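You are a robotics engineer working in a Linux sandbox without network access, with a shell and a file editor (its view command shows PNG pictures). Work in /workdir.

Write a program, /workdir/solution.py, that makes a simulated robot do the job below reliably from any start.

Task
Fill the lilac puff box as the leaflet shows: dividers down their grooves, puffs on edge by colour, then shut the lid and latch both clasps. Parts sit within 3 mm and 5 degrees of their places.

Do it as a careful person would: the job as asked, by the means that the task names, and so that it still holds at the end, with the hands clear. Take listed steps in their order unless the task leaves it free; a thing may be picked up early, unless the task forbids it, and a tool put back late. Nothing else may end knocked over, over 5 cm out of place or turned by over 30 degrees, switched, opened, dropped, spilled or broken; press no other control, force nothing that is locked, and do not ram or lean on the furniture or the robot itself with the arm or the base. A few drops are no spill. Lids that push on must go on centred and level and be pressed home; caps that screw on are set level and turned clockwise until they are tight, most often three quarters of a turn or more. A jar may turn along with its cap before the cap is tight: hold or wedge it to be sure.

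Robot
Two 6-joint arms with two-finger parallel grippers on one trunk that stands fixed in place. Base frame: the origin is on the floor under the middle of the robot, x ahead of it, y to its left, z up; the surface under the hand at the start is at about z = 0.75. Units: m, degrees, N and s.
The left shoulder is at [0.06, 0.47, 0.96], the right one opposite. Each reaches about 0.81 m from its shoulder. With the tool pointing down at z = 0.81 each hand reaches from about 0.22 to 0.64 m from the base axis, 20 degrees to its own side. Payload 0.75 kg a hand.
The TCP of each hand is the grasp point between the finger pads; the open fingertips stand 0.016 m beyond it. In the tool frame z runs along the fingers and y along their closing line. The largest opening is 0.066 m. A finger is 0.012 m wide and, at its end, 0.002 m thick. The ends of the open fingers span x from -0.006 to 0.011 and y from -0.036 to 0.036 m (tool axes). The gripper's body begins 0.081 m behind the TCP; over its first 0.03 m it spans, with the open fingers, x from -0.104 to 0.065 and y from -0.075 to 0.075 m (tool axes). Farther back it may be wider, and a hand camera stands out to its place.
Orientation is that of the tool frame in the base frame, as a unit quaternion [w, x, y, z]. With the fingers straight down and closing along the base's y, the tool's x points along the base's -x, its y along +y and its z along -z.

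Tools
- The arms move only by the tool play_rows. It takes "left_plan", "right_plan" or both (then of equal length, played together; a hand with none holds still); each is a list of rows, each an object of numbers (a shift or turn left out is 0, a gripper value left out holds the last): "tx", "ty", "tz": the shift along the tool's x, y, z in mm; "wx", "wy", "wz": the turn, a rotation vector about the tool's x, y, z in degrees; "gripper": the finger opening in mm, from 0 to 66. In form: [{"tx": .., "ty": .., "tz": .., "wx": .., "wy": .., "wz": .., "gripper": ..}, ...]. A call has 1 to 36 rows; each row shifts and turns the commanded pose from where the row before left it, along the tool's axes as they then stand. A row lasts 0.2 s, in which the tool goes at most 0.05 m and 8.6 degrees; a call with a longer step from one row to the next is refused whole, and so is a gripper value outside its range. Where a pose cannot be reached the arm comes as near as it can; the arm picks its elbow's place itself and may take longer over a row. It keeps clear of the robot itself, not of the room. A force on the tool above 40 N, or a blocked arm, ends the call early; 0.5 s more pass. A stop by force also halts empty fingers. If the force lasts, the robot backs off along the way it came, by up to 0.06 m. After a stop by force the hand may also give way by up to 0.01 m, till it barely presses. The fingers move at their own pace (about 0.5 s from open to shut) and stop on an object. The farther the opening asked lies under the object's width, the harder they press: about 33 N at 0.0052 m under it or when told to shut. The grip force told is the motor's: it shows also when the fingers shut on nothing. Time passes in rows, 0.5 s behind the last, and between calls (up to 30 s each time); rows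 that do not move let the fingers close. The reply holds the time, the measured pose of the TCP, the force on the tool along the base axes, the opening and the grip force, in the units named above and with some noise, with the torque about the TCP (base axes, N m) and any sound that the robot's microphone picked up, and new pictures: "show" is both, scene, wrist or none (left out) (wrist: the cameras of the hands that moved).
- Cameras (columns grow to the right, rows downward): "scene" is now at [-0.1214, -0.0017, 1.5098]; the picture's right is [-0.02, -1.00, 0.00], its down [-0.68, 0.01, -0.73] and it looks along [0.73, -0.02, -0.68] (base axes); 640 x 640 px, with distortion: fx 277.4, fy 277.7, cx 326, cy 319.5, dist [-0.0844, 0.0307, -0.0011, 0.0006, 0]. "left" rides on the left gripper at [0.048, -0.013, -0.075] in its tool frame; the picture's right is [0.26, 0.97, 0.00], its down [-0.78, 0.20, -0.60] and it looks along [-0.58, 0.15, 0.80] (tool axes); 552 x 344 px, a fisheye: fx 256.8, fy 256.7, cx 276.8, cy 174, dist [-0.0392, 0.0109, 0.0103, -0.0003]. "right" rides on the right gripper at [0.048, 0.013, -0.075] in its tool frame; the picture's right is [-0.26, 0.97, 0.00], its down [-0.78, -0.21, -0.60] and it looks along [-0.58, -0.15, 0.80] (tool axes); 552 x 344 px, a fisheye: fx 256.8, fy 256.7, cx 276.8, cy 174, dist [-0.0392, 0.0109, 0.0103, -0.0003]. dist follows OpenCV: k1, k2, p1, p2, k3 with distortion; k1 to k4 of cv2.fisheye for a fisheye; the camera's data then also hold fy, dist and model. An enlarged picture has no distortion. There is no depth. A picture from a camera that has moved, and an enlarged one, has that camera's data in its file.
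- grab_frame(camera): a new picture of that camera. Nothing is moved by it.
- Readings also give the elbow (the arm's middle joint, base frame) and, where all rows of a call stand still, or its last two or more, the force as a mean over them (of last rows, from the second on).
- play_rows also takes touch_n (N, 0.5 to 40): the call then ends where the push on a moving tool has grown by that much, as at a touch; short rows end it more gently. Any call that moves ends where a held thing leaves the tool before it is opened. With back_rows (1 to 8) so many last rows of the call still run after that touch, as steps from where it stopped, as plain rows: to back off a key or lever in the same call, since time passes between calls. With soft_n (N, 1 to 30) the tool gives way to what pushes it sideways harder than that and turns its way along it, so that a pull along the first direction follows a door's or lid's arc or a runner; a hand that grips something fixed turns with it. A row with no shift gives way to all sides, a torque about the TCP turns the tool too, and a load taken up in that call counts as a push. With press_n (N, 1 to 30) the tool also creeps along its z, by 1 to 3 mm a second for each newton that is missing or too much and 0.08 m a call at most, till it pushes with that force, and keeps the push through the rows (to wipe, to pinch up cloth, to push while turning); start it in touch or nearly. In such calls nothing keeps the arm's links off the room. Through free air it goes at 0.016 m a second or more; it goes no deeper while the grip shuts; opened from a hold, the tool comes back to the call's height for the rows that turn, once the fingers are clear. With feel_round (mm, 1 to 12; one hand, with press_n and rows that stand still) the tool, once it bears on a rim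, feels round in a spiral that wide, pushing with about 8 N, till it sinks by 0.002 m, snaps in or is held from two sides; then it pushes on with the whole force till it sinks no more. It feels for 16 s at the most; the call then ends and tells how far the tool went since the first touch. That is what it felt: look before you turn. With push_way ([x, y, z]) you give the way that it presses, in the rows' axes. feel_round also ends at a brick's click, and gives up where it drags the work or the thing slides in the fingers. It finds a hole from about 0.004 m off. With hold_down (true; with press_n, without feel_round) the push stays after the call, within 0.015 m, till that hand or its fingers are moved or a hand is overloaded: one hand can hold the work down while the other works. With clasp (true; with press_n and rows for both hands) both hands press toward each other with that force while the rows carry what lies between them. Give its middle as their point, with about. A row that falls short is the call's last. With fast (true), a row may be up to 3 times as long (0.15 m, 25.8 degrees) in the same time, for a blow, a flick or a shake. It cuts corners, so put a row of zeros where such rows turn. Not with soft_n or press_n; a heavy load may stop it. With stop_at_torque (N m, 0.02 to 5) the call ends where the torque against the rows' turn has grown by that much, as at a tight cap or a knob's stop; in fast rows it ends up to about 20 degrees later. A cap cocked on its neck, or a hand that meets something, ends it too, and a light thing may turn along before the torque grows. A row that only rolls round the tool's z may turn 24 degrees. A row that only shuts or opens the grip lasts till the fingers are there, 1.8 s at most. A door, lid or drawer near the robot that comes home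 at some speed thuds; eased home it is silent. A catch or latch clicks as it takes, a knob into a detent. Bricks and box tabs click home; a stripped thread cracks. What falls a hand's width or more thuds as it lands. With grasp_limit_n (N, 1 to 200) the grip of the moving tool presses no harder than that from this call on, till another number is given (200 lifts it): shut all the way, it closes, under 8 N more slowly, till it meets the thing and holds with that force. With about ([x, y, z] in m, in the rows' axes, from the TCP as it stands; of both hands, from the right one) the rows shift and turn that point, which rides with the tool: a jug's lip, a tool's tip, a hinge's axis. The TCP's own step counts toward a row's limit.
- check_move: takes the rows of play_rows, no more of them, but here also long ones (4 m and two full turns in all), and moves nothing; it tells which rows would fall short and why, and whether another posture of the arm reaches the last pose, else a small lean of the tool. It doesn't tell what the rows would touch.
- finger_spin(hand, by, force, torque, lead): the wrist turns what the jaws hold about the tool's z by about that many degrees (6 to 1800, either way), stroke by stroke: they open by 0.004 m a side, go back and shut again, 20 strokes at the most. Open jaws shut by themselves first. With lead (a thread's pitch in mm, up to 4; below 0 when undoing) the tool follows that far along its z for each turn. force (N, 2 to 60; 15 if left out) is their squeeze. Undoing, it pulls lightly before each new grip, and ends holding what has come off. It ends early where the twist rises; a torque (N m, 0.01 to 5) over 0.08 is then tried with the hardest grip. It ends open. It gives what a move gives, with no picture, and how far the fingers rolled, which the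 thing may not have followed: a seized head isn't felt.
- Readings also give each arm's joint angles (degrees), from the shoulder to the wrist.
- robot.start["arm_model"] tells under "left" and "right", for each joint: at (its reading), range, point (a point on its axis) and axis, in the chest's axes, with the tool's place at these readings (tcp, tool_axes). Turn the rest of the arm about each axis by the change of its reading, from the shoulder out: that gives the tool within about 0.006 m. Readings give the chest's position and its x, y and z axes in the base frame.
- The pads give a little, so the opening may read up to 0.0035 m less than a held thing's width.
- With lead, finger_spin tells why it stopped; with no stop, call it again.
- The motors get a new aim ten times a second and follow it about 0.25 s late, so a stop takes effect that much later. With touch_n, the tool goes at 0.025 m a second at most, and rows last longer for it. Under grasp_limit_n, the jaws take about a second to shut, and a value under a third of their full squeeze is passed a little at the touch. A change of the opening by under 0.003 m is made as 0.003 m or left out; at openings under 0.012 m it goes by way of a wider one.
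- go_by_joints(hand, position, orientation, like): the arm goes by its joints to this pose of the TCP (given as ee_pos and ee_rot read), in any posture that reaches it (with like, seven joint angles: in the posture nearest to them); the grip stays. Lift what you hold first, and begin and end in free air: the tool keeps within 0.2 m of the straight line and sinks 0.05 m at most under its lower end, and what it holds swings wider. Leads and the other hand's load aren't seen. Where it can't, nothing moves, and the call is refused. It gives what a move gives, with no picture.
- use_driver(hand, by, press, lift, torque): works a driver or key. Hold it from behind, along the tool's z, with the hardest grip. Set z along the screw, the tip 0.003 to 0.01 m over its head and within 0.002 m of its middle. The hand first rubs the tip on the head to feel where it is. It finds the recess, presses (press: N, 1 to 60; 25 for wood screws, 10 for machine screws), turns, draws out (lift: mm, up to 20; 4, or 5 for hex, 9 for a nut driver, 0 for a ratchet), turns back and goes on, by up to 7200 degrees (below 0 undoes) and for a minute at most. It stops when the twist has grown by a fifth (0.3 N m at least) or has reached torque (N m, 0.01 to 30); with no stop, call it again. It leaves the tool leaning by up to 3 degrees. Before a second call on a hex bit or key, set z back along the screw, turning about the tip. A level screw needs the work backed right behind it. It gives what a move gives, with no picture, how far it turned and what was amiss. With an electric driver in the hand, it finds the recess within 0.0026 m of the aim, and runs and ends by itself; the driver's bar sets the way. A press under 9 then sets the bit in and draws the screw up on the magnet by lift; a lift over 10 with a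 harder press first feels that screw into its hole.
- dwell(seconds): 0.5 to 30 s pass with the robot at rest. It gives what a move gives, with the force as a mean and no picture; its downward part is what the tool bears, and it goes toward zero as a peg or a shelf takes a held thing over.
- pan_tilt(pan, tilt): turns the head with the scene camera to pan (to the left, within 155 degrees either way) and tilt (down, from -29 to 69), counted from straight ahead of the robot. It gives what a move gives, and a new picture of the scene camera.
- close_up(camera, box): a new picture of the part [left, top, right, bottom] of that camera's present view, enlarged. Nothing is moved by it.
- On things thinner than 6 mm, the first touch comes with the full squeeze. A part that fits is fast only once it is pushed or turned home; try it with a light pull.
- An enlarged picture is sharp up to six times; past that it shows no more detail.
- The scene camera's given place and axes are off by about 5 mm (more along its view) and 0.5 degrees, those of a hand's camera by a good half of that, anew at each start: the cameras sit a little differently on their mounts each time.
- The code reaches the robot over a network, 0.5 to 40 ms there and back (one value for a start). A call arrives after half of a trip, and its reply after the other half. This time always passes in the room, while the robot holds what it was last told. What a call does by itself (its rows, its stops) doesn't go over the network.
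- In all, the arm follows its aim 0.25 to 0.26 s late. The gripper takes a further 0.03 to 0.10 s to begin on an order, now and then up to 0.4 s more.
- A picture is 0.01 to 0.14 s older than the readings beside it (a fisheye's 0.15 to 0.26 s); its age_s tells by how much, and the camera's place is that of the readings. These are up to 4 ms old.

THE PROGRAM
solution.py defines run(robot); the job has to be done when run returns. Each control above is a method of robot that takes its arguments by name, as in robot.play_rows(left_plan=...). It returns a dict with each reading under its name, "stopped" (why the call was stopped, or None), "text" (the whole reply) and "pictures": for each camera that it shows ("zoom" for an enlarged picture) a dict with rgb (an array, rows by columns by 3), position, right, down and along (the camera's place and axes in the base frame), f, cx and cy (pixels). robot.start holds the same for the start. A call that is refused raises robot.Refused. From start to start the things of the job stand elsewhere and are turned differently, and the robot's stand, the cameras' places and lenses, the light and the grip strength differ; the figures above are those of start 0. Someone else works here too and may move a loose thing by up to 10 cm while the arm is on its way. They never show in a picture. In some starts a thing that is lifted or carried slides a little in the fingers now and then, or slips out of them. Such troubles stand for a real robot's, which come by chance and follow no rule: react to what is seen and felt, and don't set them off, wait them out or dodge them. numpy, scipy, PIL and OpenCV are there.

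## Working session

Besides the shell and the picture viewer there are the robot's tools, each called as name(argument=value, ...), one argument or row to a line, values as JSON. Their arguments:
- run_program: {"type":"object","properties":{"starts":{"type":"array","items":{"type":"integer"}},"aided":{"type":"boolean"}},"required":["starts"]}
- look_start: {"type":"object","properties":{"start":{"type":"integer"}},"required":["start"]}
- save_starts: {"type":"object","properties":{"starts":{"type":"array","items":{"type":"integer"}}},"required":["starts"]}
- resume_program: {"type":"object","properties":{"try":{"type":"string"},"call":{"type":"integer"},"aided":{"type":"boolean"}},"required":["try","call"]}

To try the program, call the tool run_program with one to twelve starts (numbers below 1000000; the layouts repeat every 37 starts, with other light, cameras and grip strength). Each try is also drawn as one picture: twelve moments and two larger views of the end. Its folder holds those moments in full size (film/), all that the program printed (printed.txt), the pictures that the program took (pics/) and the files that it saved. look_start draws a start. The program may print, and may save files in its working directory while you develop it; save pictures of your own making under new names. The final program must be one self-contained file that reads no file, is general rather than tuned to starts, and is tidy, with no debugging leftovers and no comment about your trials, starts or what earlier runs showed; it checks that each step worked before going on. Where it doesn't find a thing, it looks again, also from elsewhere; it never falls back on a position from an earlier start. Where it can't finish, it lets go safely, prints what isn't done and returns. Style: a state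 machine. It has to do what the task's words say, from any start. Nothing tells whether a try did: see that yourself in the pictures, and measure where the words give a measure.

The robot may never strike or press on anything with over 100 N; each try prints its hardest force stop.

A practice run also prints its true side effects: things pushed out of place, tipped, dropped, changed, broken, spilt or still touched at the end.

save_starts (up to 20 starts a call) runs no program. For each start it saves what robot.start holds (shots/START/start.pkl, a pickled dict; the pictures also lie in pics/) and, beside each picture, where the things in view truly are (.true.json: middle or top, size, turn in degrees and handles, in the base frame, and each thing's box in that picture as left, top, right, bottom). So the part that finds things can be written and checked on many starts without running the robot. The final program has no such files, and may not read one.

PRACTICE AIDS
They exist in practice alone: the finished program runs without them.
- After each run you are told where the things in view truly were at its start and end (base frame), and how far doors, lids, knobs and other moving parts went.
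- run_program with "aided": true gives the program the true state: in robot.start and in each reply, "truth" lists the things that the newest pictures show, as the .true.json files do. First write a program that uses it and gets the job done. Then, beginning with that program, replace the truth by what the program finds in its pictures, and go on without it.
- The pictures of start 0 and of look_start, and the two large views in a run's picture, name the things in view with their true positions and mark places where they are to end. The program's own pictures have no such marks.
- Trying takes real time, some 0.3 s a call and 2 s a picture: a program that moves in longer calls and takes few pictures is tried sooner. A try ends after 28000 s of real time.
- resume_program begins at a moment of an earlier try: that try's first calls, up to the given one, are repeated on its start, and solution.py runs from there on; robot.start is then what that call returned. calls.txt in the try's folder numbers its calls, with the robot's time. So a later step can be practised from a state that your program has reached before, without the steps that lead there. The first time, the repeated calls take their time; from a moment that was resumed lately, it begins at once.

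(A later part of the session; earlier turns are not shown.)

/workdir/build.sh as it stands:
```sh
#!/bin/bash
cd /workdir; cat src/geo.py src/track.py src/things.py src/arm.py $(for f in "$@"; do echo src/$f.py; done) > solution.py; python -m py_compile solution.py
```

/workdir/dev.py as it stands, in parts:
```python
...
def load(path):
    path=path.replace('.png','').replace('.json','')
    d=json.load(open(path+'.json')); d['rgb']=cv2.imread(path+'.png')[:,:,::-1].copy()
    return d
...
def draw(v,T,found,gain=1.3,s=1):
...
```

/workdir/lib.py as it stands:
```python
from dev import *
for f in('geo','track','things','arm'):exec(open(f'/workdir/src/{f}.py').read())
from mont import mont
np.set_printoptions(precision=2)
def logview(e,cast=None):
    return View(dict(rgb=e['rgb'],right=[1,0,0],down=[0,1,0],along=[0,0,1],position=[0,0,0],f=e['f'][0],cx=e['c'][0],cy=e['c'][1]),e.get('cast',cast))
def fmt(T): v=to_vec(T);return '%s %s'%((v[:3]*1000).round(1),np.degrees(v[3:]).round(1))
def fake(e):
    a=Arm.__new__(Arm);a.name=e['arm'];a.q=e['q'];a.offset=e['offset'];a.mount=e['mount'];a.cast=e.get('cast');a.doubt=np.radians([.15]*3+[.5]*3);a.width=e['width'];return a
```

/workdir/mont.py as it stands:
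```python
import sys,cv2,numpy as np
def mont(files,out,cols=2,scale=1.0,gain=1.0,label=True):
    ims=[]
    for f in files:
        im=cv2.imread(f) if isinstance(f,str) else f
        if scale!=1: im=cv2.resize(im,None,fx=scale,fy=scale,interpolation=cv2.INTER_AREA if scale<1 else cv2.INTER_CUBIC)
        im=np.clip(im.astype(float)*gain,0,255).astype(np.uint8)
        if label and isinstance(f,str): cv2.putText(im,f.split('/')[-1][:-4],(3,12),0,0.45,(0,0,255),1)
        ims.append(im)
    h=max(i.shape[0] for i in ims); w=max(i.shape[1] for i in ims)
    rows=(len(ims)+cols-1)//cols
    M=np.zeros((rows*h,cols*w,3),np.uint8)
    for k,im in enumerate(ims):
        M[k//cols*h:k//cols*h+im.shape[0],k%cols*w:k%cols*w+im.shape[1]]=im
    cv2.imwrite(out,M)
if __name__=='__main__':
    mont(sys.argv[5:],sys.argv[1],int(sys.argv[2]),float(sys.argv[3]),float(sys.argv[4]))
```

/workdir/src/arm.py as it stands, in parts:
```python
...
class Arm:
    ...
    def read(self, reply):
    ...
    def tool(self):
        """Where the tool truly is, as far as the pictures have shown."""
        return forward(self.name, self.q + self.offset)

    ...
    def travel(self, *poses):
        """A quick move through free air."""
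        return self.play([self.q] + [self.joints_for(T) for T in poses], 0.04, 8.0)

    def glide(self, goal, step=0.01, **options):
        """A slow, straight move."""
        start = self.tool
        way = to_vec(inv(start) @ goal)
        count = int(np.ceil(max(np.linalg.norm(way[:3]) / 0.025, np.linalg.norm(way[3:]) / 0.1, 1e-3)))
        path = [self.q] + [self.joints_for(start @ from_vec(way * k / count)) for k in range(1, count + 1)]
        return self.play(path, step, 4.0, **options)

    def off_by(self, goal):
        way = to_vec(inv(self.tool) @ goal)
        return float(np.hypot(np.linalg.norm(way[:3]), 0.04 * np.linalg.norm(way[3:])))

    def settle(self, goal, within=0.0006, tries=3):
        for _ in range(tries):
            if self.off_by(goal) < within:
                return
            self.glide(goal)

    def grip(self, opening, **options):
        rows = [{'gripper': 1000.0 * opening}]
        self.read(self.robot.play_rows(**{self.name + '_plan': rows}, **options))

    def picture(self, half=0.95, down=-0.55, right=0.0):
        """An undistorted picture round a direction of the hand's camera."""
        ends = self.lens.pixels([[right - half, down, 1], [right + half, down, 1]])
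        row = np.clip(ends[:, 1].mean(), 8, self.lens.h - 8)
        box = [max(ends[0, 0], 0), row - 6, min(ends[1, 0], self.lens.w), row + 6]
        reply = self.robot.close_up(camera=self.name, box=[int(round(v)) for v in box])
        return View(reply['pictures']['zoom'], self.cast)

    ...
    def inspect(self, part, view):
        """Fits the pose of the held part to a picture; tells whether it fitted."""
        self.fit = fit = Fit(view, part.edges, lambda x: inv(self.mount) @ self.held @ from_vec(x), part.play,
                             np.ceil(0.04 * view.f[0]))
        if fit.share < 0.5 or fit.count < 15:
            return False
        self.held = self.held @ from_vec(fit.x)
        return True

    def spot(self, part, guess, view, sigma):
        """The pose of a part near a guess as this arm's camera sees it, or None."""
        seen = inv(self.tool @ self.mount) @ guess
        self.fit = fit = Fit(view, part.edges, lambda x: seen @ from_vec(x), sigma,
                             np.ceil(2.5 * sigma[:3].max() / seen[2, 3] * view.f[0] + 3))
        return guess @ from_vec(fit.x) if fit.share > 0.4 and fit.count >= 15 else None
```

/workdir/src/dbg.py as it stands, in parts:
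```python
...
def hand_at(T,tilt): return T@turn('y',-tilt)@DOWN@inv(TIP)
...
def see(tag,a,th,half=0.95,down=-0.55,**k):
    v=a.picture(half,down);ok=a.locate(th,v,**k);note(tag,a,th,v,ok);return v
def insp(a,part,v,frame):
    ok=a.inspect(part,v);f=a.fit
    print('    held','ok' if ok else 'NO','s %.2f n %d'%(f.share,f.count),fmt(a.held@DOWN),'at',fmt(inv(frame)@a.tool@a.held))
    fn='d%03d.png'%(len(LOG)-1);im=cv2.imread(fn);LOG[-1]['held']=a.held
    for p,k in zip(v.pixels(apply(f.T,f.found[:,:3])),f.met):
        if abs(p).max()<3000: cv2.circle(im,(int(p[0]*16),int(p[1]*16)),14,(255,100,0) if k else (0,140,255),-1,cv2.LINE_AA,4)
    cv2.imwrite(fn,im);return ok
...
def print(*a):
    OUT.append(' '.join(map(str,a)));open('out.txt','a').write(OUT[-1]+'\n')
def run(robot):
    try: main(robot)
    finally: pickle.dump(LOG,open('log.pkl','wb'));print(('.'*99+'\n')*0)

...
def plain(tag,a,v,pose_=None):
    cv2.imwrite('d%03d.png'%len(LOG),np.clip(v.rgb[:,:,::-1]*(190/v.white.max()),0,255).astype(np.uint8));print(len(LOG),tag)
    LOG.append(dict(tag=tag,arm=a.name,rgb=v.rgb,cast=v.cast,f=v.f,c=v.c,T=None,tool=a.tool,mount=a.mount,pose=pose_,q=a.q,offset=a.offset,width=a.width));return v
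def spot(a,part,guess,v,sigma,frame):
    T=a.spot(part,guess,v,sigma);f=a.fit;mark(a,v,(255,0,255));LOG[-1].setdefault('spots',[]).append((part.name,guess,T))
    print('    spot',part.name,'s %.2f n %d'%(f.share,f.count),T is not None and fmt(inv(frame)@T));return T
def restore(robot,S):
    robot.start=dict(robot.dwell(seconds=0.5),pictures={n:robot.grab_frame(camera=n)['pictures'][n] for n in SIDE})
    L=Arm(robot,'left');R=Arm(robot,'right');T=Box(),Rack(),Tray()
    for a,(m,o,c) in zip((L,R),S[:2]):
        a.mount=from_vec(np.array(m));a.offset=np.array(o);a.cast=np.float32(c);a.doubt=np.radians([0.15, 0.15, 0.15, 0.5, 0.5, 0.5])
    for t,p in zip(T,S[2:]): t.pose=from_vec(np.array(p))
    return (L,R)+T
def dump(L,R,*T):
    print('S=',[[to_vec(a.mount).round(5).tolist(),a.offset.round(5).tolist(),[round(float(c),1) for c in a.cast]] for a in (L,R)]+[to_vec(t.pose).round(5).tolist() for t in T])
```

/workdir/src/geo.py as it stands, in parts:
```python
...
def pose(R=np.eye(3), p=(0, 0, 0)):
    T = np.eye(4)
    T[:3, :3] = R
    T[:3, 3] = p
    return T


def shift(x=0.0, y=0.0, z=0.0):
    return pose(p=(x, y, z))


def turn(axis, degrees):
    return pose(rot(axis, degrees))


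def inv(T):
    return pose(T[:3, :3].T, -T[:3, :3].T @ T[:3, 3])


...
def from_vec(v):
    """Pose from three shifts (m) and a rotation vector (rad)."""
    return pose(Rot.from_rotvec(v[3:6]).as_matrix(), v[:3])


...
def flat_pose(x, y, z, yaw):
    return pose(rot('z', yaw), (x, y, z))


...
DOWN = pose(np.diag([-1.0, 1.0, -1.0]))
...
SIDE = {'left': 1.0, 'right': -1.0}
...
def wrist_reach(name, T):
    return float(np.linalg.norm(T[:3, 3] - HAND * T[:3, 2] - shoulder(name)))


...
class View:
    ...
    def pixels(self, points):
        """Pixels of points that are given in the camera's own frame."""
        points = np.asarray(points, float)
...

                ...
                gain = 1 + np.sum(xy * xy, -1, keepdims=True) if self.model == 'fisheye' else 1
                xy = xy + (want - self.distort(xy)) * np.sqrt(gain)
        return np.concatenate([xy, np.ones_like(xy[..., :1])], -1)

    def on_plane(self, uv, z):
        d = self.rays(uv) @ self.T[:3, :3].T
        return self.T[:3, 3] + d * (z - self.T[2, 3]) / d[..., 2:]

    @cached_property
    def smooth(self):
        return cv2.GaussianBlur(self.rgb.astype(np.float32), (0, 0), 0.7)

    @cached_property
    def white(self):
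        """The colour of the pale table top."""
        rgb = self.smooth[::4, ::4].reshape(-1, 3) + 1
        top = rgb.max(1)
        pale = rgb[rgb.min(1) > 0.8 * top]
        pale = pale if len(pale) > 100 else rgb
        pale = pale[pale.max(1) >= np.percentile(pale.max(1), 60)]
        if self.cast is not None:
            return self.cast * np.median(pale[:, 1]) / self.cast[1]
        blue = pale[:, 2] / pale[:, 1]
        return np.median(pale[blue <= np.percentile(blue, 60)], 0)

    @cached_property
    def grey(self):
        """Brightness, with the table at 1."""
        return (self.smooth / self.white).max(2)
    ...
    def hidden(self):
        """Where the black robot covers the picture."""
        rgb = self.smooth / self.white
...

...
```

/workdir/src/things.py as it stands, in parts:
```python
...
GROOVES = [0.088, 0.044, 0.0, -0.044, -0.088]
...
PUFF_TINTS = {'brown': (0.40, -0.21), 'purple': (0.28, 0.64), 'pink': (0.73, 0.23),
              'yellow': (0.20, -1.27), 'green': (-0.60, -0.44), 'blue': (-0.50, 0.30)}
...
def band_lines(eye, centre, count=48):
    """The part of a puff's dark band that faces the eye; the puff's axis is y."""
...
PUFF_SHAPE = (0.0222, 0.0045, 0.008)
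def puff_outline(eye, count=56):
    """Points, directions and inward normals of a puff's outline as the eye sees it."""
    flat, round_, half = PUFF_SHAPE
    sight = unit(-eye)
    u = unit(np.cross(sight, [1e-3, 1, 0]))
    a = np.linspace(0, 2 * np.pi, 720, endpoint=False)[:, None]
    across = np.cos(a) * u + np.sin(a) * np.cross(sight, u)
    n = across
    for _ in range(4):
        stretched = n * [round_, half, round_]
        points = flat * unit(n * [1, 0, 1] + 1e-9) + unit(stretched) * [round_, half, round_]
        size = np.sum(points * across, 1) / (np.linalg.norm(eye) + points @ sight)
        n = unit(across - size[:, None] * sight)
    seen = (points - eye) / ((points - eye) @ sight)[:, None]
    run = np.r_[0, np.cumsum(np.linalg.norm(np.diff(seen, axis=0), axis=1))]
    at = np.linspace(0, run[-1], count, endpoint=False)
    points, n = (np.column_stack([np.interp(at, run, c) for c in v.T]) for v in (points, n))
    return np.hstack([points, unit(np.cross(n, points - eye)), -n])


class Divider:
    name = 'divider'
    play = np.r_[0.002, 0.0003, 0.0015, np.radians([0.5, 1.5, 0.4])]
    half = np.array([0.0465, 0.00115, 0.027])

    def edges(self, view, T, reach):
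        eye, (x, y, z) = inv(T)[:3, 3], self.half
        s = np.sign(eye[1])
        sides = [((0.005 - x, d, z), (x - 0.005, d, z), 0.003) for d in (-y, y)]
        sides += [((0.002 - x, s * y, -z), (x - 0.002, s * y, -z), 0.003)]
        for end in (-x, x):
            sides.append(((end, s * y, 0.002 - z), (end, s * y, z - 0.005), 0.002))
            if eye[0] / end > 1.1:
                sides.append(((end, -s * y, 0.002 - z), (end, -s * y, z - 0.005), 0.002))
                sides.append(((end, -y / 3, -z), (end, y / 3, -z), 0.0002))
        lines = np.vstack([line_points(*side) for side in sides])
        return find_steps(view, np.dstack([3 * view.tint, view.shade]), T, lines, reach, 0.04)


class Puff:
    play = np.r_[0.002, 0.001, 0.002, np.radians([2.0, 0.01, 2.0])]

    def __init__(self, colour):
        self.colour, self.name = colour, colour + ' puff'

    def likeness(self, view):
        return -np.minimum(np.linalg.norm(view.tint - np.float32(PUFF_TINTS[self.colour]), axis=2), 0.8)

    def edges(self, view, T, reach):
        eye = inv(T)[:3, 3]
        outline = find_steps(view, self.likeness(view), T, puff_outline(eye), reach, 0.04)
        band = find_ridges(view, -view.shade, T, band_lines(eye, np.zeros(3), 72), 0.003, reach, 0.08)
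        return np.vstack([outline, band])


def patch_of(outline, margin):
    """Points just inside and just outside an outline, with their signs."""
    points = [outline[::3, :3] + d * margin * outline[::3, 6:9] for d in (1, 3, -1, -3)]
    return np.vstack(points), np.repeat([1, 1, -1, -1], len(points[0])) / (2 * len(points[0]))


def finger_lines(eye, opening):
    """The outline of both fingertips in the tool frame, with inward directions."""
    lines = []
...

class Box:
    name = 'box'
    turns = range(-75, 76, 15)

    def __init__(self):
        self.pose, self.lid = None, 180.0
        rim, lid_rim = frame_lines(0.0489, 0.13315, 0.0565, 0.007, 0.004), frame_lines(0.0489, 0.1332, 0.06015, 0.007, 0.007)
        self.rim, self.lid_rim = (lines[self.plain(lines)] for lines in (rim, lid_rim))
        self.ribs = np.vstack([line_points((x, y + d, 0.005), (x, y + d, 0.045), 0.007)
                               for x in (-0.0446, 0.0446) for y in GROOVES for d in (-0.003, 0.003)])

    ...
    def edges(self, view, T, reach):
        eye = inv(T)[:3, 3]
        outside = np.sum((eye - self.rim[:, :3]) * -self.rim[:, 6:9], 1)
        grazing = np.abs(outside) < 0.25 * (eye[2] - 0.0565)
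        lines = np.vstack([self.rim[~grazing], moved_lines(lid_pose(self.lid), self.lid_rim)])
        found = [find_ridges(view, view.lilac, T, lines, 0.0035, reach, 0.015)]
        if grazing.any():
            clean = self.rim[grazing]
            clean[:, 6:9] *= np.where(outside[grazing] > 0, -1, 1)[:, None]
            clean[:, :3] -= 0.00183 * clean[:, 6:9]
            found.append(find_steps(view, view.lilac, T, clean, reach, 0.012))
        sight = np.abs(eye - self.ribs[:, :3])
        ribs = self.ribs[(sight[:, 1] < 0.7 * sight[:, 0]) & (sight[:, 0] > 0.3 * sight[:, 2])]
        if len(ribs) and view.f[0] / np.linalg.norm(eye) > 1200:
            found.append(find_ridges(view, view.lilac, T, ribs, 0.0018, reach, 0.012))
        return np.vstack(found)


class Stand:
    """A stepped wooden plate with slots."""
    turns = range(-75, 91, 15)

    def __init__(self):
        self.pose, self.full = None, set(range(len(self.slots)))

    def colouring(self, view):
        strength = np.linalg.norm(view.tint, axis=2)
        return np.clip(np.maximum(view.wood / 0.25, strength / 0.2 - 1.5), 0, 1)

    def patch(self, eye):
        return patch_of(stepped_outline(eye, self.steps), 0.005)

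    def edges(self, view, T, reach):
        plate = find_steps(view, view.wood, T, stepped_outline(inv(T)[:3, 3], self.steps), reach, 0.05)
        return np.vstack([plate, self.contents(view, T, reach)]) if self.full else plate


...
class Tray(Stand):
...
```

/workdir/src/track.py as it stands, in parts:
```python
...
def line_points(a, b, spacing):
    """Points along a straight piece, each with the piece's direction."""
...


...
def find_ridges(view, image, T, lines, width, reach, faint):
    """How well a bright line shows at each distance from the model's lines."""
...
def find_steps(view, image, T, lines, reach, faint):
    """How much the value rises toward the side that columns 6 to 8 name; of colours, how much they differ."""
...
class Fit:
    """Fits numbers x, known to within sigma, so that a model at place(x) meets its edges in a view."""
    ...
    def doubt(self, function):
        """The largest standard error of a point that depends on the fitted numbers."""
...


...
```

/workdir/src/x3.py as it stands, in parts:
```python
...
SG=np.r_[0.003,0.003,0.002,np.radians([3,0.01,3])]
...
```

View /workdir/v/a.png

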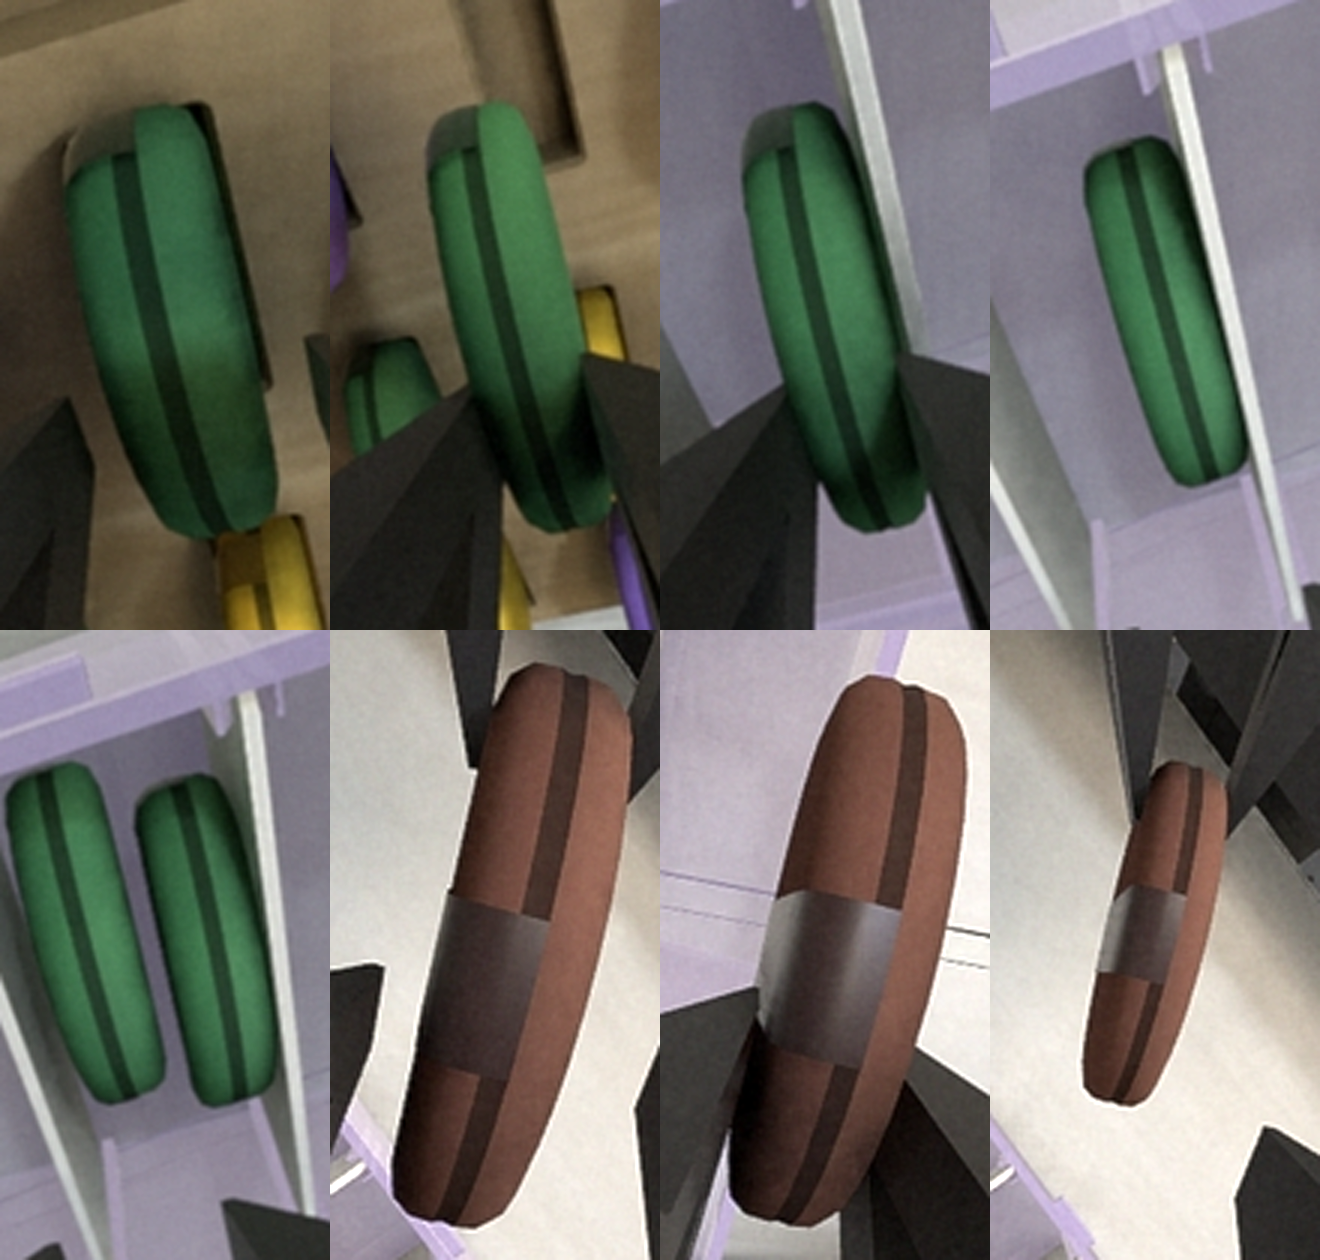

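```bash
cd /workdir && python - <<'E'
s=open('src/geo.py').read()
s=s.replace('''    @cached_property
    def tint(self):
        """Logarithms of red and of blue over green, zero on the table and unknown on the robot."""
        logs = np.log(self.smooth / self.white + 0.025)
        tint = (logs[..., [0, 2]] - logs[..., 1:2]).astype(np.float32)
        tint[self.hidden] = np.nan
        return tint
''','''    @cached_property
    def logs(self):
        return np.log(self.smooth / self.white + 0.025).astype(np.float32)

    @cached_property
    def hue(self):
        """Logarithms of red and of blue over green, zero on the table."""
        return self.logs[..., [0, 2]] - self.logs[..., 1:2]

    @cached_property
    def tint(self):
        return np.where(self.hidden[..., None], np.float32('nan'), self.hue)
''')
open('src/geo.py','w').write(s)
s=open('src/things.py').read()
a=s.index('class Puff:');b=s.index('def patch_of')
s=s[:a]+'''class Puff:
    """A foam disc whose axis is y; a grip makes it thinner."""
    play = np.r_[0.002, 0.0007, 0.002, np.radians([1.5, 0.01, 1.5]), 0.1]

    def __init__(self, colour):
        self.colour, self.name, self.squash = colour, colour + ' puff', 1.0

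    def form(self, x):
        return from_vec(x) @ np.diag([1, self.squash + x[6], 1, 1])

    def likeness(self, view):
        want = np.float32(PUFF_TINTS[self.colour])
        size = np.linalg.norm(want)
        along, across = view.hue @ want / size, view.hue @ (want[::-1] * np.float32([1, -1])) / size
        return (np.minimum(along, size) - np.minimum(np.abs(across), 0.5)) / size

    def edges(self, view, T, reach):
        eye = np.linalg.inv(T)[:3, 3]
        outline = find_steps(view, self.likeness(view), T, puff_outline(eye), reach, 0.05)
        band = find_ridges(view, -view.logs.max(2), T, band_lines(eye, np.zeros(3), 72), 0.002, reach, 0.08)
        return np.vstack([outline, band])


'''+s[b:]
s=s.replace('''    at = np.linspace(0, run[-1], count, endpoint=False)
''','''    run = run / run[-1] + 1.5 * a[:, 0] / (2 * np.pi)
    at = np.linspace(0, run[-1], count, endpoint=False)
''')
open('src/things.py','w').write(s)
E
cat > t11.py <<'E'
from lib import *
G=pickle.load(open('runs/014_start0/log.pkl','rb'))
if len(sys.argv)>1: PUFF_SHAPE=tuple(float(x)/1000 for x in sys.argv[1:4])
ims=[]
def go(i,p,guess,sg,reach,ref):
    e=G[i];v=logview(e);seen=inv(e['tool']@e['mount'])@guess
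    f=Fit(v,p.edges,lambda x:seen@p.form(x),sg,reach);T=guess@from_vec(f.x)
    print(i,e['tag'].ljust(13),'s %.2f n %d'%(f.share,f.count),fmt(inv(ref)@T),'th %.1f'%(16*(p.squash+f.x[6])),'w %.1f'%(e['width']*1000),'b %.2f'%(1000*f.doubt(lambda x:x[:3])))
    c=v.pixels(f.T[:3,3]).astype(int);im=draw(v,f.T,f.found,1.5,2);ims.append(np.pad(im,((300,300),(300,300),(0,0)))[2*c[1]+100:2*c[1]+500,2*c[0]+215:2*c[0]+385])
    return T
tray=Tray();SG=np.r_[0.003,0.002,0.003,np.radians([2,0.01,2]),0.1]
for ii,k,c,y in (((0,1,2,3,4,5,6,7,8,9),1,'green',-0.0565),(range(10,20),6,'green',-0.0755),((20,21,22,23,24,25,26,27,28,29,30,31,32,33,34),4,'brown',0.1195)):
    p=Puff(c)
    for i in ii:
        e=G[i]
        if e['tag'] in('tray near','tray at'):
            P=e['pose']@shift(*tray.slots[k]);go(i,p,P,SG,10,P)
        elif e['tag'] in('released','after'):
            p.squash=0.95;P=e['pose']@shift(0,y,0.031);go(i,p,P,SG*[2,1,1,1,1,1,1],20,P)
        elif e['tag']=='meet':
            P=e['spots'][0][2];T=go(i,p,P,SG*[2,1,2,1,1,1,1],30,e['tool']@DOWN);held=inv(e['tool'])@T@turn('y',25)
        else:
            if e['tag']=='tray gripped': held=inv(e['tool'])@e['pose']@shift(*tray.slots[k]);print('   expect',fmt(inv(DOWN)@held))
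            p.squash=0.75;go(i,p,e['tool']@held,p.play,12,e['tool']@DOWN)
while len(ims)%9: ims.append(0*ims[0])
cv2.imwrite('v/a.png',np.vstack([np.hstack(ims[k:k+9]) for k in range(0,len(ims),9)]))
E
python t11.py
```

```text
0 tray near     s 0.84 n 64 [0.4 0.4 0.6] [0.7 0.  0.3] th 16.0 w 28.1 b 0.73
1 tray at       s 0.70 n 53 [0.1 0.5 0.7] [0.7 0.  0.4] th 15.9 w 28.1 b 0.58
   expect [ -7.1  -0.7 -32.7] [-0.3 14.9 -0.2]
2 tray gripped  s 0.72 n 55 [ -6.7   0.1 -32.8] [ 0.1 14.9  0.2] th 12.1 w 11.5 b 0.57
3 lifted        s 0.84 n 64 [ -7.2  -0.2 -31.8] [-0.9 14.9 -0.4] th 11.4 w 11.5 b 0.62
4 box high      s 0.87 n 65 [ -7.4  -0.2 -31.5] [-1.1 14.9 -0.3] th 11.3 w 11.5 b 0.57
5 hover         s 0.88 n 66 [ -7.3  -0.2 -31.5] [-1.  14.9 -0.3] th 11.3 w 11.5 b 0.56
6 half          s 0.83 n 63 [ -7.   -0.4 -32.1] [-1.1 14.9 -0.3] th 11.4 w 11.5 b 0.56
7 deep          s 0.84 n 64 [ -7.   -0.5 -32.1] [-1.4 14.9 -0.3] th 11.3 w 11.5 b 0.56
8 released      s 0.96 n 73 [-5.7  3.6 -2. ] [-0.3  0.  -0.2] th 14.7 w 19.6 b 0.57
9 after         s 0.97 n 76 [-5.5  3.  -2.3] [-0.1 -0.  -0.1] th 15.1 w 19.6 b 0.90
10 tray near     s 0.82 n 63 [-0.5  0.5  0.3] [1.  0.  0.3] th 15.9 w 28.5 b 0.82
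11 tray at       s 0.71 n 53 [-0.9  0.7  0.7] [1.1 0.  0.4] th 15.6 w 28.5 b 0.64
   expect [ -7.5  -0.6 -32.5] [-0.2 14.1  0.1]
12 tray gripped  s 0.69 n 52 [ -6.7   0.5 -32.7] [ 1.1 14.1  0.2] th 12.6 w 12.4 b 0.58
13 lifted        s 0.87 n 65 [ -6.9   0.1 -32.1] [ 0.1 14.1 -0.3] th 11.3 w 11.3 b 0.55
14 box high      s 0.77 n 58 [ -7.1   0.1 -31.6] [-0.1 14.1 -0.2] th 11.2 w 11.3 b 0.55
15 hover         s 0.84 n 63 [ -7.1   0.1 -31.6] [-0.1 14.1 -0.1] th 11.2 w 11.3 b 0.56
16 half          s 0.83 n 62 [ -7.    0.  -32.1] [-0.2 14.1 -0.2] th 11.4 w 11.3 b 0.56
17 deep          s 0.85 n 64 [ -6.9  -0.1 -32.2] [-0.4 14.1 -0.1] th 11.5 w 11.3 b 0.55
18 released      s 0.88 n 68 [-7.4  2.  -4.6] [-0.5 -0.   0.4] th 15.5 w 19.3 b 0.98
19 after         s 0.86 n 67 [-11.9   1.9  -3.2] [ 0.4 -0.   0.5] th 15.1 w 19.3 b 1.62
20 tray near     s 0.95 n 73 [-0.6  0.1 -0.8] [0.5 0.  0.1] th 16.0 w 28.3 b 0.84
21 tray at       s 0.84 n 63 [-1.1  0.2 -0.9] [0.3 0.  0.3] th 15.7 w 28.3 b 0.55
   expect [ -5.2  -0.6 -33.5] [ 0.2 -1.7 -0. ]
22 tray gripped  s 0.73 n 55 [ -5.    0.4 -34.2] [ 1.  -1.7  0.6] th 12.5 w 12.0 b 0.57
23 lifted        s 0.83 n 62 [ -5.4   0.1 -33.4] [ 0.1 -1.7 -0.1] th 11.7 w 11.5 b 0.57
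24 offered       s 0.81 n 61 [ -5.3   0.2 -32.8] [-0.1 -1.7  0.3] th 11.1 w 11.5 b 0.64
25 meet          s 0.84 n 65 [ -9.1   4.3 -76. ] [  0.7 -24.9   0.5] th 11.6 w 32.2 b 0.86
26 meet          s 0.77 n 58 [-16.   -1.2 -26.3] [ -1.4 -24.9  -0.4] th 11.6 w 32.2 b 0.43
27 meet          s 0.76 n 56 [-14.5  -4.5 -10.5] [  1.3 -24.9  -0.2] th 11.6 w 32.2 b 0.32
28 taken         s 0.32 n 24 [-14.4  -4.  -11.2] [4.6 0.  3.6] th 9.5 w 10.3 b 0.61
29 box high      s 0.24 n 18 [-14.4  -4.7 -10.7] [4.5 0.1 2.2] th 12.5 w 10.8 b 1.12
30 hover         s 0.34 n 25 [-14.2  -4.1 -12.8] [5.2 0.1 2.7] th 10.3 w 10.8 b 0.81
31 half          s 0.23 n 17 [-14.4  -4.6 -11.8] [4.3 0.1 2.3] th 13.1 w 10.8 b 1.06
32 deep          s 0.31 n 23 [-14.5  -4.8 -10.5] [4.3 0.1 2. ] th 12.7 w 10.8 b 1.09
33 released      s 0.88 n 67 [-5.4  3.  -1.4] [0.8 0.  0.9] th 14.5 w 18.9 b 0.55
34 after         s 0.91 n 71 [-7.2  3.  -2.1] [0.5 0.  0.8] th 15.1 w 18.9 b 0.98
```

View /workdir/v/a.png

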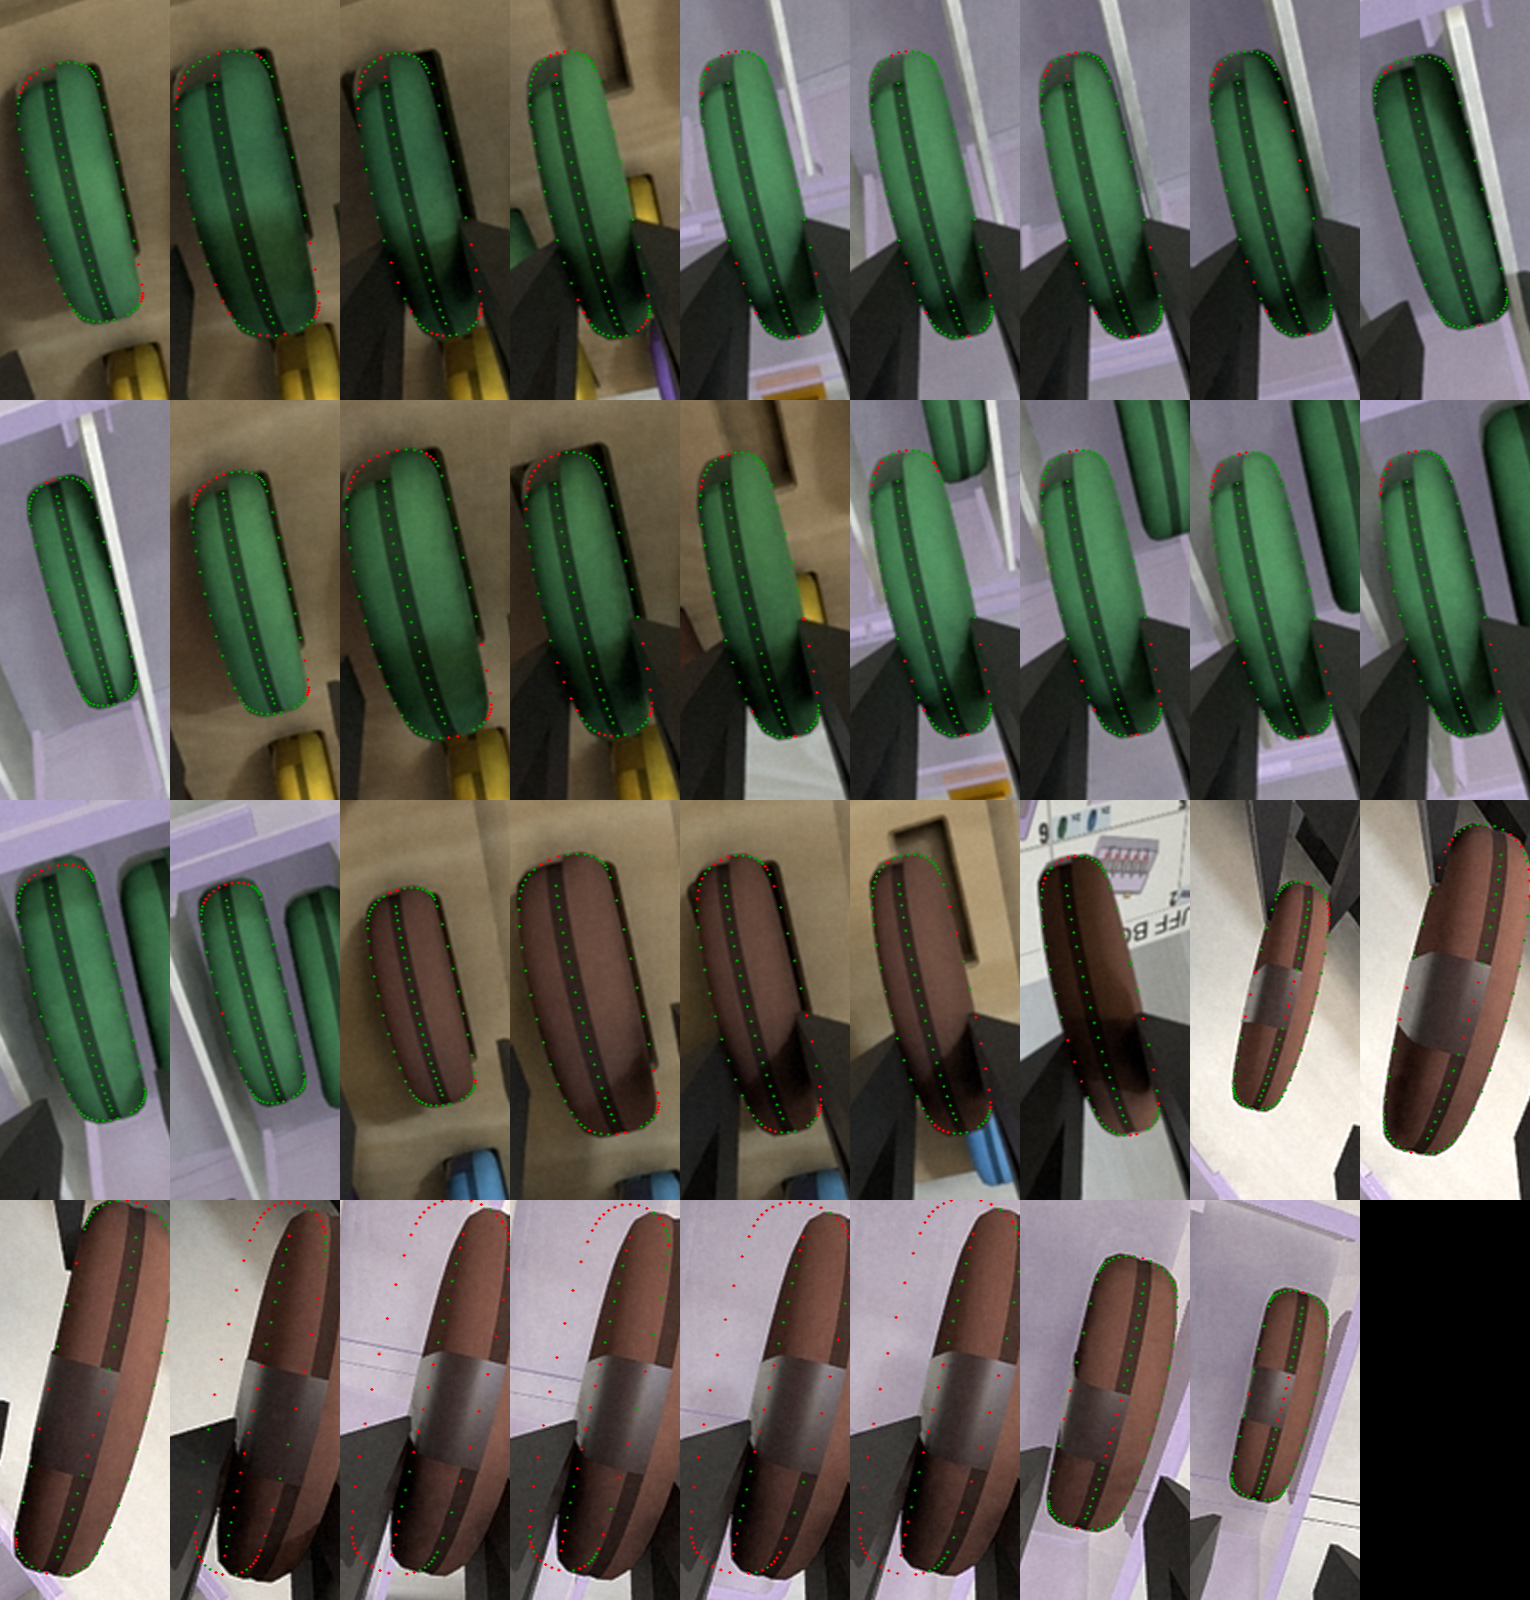

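```bash
cd /workdir && python - <<'E'
s=open('src/geo.py').read()
s=s.replace('''    @cached_property
    def wood(self):''','''    @cached_property
    def plastic(self):
        """The lilac tint, unknown on things of a strong colour."""
        strong = (np.linalg.norm(self.hue - np.float32([0.04, 0.1]), axis=2) > 0.27).astype(np.uint8)
        strong = cv2.dilate(cv2.morphologyEx(strong, cv2.MORPH_OPEN, np.ones((3, 3), np.uint8)), np.ones((5, 5), np.uint8))
        return np.where(strong > 0, np.float32('nan'), self.lilac)

    @cached_property
    def wood(self):''')
open('src/geo.py','w').write(s)
s=open('src/things.py').read()
a=s.index('class Box:');b=s.index('class Stand:')
t=s[a:b].replace('find_ridges(view, view.lilac','find_ridges(view, view.plastic').replace('find_steps(view, view.lilac','find_steps(view, view.plastic')
t=t.replace("self.pose, self.lid = None, 180.0","self.pose, self.lid, self.dividers = None, 180.0, set()")
t=t.replace('''        return np.vstack(found)
''','''        if self.dividers:
            tops = [line_points((-0.036, GROOVES[k], 0.058), (0.036, GROOVES[k], 0.058), 0.012) for k in self.dividers]
            found.append(find_ridges(view, view.shade, T, np.vstack(tops), 0.0023, reach, 0.06))
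        return np.vstack(found)
''')
s=s[:a]+t+s[b:]
s=s.replace('''    half = np.array([0.0465, 0.00115, 0.027])
''','''    half = np.array([0.0465, 0.00115, 0.027])

    def form(self, x):
        return from_vec(x)
''')
open('src/things.py','w').write(s)
s=open('src/arm.py').read()
s=s.replace("self.held @ from_vec(x), part.play","self.held @ part.form(x), part.play").replace("lambda x: seen @ from_vec(x), sigma","lambda x: seen @ part.form(x), sigma")
open('src/arm.py','w').write(s)
s=open('src/dbg.py').read()
s=s.replace("T is not None and fmt(inv(frame)@T));return T","T is not None and fmt(inv(frame)@T),f.x[6:]);return T")
s=s.replace("'at',fmt(inv(frame)@a.tool@a.held))","'at',fmt(inv(frame)@a.tool@a.held),f.x[6:])")
open('src/dbg.py','w').write(s)
s=open('src/x3.py').read()
S=s[:s.index('SG=')]
open('src/x4.py','w').write(S+'''
SG=np.r_[0.003,0.003,0.002,np.radians([3,0.01,3]),0.05]
SEAT=np.r_[0.004,0.002,0.0004,np.radians([2,0.01,2]),0.05]
def pinch(P,tilt,over=0.0205): return hand_at(P@shift(z=over),tilt)@shift(z=0.0035)
def tilt_for(name,T):
    for t in range(0,45,5):
        if wrist_reach(name,hand_at(T,t))<0.59: return t
    return 99
def pick(R,tray,k,puff,tilt,later,force):
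    P=lambda:tray.pose@shift(*tray.slots[k])
    G=lambda z:shift(z=z)@pinch(P()@turn('y',later-tilt),later)
    R.grip(0.028)
    R.travel(G(0.08),G(0.03))
    v=see('tray near',R,tray);Q=spot(R,puff,P(),v,SG,P())
    R.glide(G(0));print('off',R.off_by(G(0)));R.settle(G(0),0.0015)
    R.grip(0.0,grasp_limit_n=force);print(R.width,R.reply['right_gripper_force'])
    R.held=inv(R.tool)@P()@turn('y',later-tilt);print('held',fmt(R.held@DOWN))
    tray.full.discard(k)
    R.glide(shift(z=0.075)@R.tool,0.02);puff.squash=R.width/0.016
    insp(R,puff,plain('lifted',R,R.picture()),P());print(R.width)
def put(A,box,puff,y,drop):
    F=lambda:box.pose@shift(0,y,0.031)
    G=lambda z:F()@shift(0,0,z)@inv(A.held)
    A.travel(G(0.09),G(0.065))
    insp(A,puff,see('box high',A,box),F())
    A.glide(G(0.03));print('off',A.off_by(G(0.03)),A.force)
    insp(A,puff,see('half',A,box),F())
    A.glide(G(drop));print('off',A.off_by(G(drop)),A.force);A.settle(G(drop),0.0009)
    insp(A,puff,see('deep',A,box),F());at=inv(F())@A.tool@A.held
    w=A.width;A.grip(0.019);puff.squash=0.97
    spot(A,puff,F(),see('released',A,box),SEAT,F())
    A.glide(shift(z=0.04)@A.tool)
    T=spot(A,puff,F(),see('after',A,box),SEAT,F())
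    print('RESULT',A.name,puff.name,'%.1f'%(y*1000),fmt(at),T is not None and fmt(inv(F())@T),'%.1f'%(w*1000))
def hand_over(R,L,p,later,force):
    H=flat_pose(0.3,0.06,0.98,35)
    L.grip(0.03)
    R.travel(pinch(H@turn('y',-78),0))
    Q=pose(H[:3,:3],(R.tool@R.held)[:3,3])@turn('y',25+later)
    T=lambda d:pinch(Q,later)@shift(z=-d)
    L.travel(T(0.1),T(0.035))
    Q=spot(L,p,Q,plain('meet',L,L.picture()),SG*[2,2,3,1,1,1,1],Q)
    L.glide(T(0.0));print('off',L.off_by(T(0)))
    Q=spot(L,p,Q,plain('meet',L,L.picture()),SG*.5,Q)
    L.settle(T(0),0.0015)
    L.held=inv(L.tool)@Q;L.held[1,3]=0
    L.grip(0.0,grasp_limit_n=force);print(L.width,L.force,R.force)
    R.grip(0.03);R.travel(R.tool@shift(z=-0.05),shift(0.33,-0.25,1.0)@DOWN);L.read(R.reply);p.squash=L.width/0.016
def main(robot):
    L,R,box,rack,tray=restore(robot,S);box.dividers=set(range(5))
    where=dict(brown=(4,11),purple=(2,9),pink=(0,7),yellow=(5,10),green=(1,6),blue=(3,8))
    for c,(colour,slots) in enumerate(where.items()):
        for k,s in zip(slots,(1,-1)):
            y=0.11-0.044*c+s*0.0095;p=Puff(colour);force=12 if c%2==0 else 200
            tl,tr=(tilt_for(n,box.pose@shift(0,y,0.14)) for n in SIDE);tp=tilt_for('right',tray.pose@shift(*tray.slots[k])@shift(z=0.1))
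            print('==',colour,k,tl,tr,tp,force)
            if tr<=25:
                if L.tool[1,3]<0.3: L.travel(shift(z=0.06)@L.tool,shift(0.28,0.4,1.0)@DOWN)
                pick(R,tray,k,p,max(tp,tr),tr,force);put(R,box,p,y,0.009+0.004*np.sin(np.radians(tr)));R.travel(shift(z=0.05)@R.tool)
            else:
                L.travel(shift(z=0.06)@L.tool,shift(0.3,0.25,1.04)@DOWN)
                pick(R,tray,k,p,tp,0,force);hand_over(R,L,p,tl,force);put(L,box,p,y,0.009+0.004*np.sin(np.radians(tl)))
    dump(L,R,box,rack,tray)
''')
E
./build.sh dbg x4
```

```text
(no output)
```

resume_program(
  try="010_start0",
  call=201,
)

```text
start 0: the program ran to its end; ended at 723 s after 323 calls; force stops 0; side effects: none; picture: runs/015_start0/film.png
truly, at the start (base frame, m): lilac puff box middle [0.388, 0.049, 0.779], turned -95.0 degrees; divider middle [0.305, 0.407, 0.785], turned -95.0 degrees; divider middle [0.302, 0.369, 0.785], turned -95.0 degrees; divider middle [0.299, 0.331, 0.785], turned -95.0 degrees; divider middle [0.295, 0.293, 0.785], turned -95.0 degrees; divider middle [0.292, 0.255, 0.785], turned -95.0 degrees; brown cushion puff middle [0.38, -0.189, 0.785], turned 18.0 degrees; brown cushion puff middle [0.504, -0.313, 0.785], turned 18.0 degrees; purple cushion puff middle [0.336, -0.312, 0.785], turned 18.0 degrees; purple cushion puff middle [0.473, -0.214, 0.785], turned 18.0 degrees; pink cushion puff middle [0.428, -0.338, 0.785], turned 18.0 degrees; pink cushion puff middle [0.304, -0.213, 0.785], turned 18.0 degrees; yellow cushion puff middle [0.396, -0.238, 0.785], turned 18.0 degrees; yellow cushion puff middle [0.488, -0.264, 0.785], turned 18.0 degrees; green cushion puff middle [0.32, -0.263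, 0.785], turned 18.0 degrees; green cushion puff middle [0.412, -0.288, 0.785], turned 18.0 degrees
truly, at the end (base frame, m): lilac puff box middle [0.39, 0.034, 0.779], turned -95.0 degrees; divider middle [0.401, 0.121, 0.781], turned -95.0 degrees; divider middle [0.397, 0.077, 0.781], turned -95.0 degrees; divider middle [0.393, 0.034, 0.781], turned -95.0 degrees; divider middle [0.389, -0.009, 0.781], turned -95.0 degrees; divider middle [0.386, -0.053, 0.781], turned -95.0 degrees; brown cushion puff middle [0.405, 0.154, 0.781], turned -5.0 degrees; brown cushion puff middle [0.404, 0.135, 0.781], turned -5.0 degrees; purple cushion puff middle [0.4, 0.11, 0.781], turned -5.0 degrees; purple cushion puff middle [0.402, 0.089, 0.781], turned -5.0 degrees; pink cushion puff middle [0.396, 0.046, 0.78], turned 0.0 degrees; pink cushion puff middle [0.377, 0.062, 0.78], turned 1.0 degrees; yellow cushion puff middle [0.39, 0.022, 0.781], turned -4.0 degrees; yellow cushion puff middle [0.391, 0.003, 0.781], turned -4.0 degrees; green cushion puff middle [0.385, -0.023, 0.78], turned -5.0 degrees; green cushion puff middle [0.386, -0.04, 0.781], turned -4.0 degrees
```

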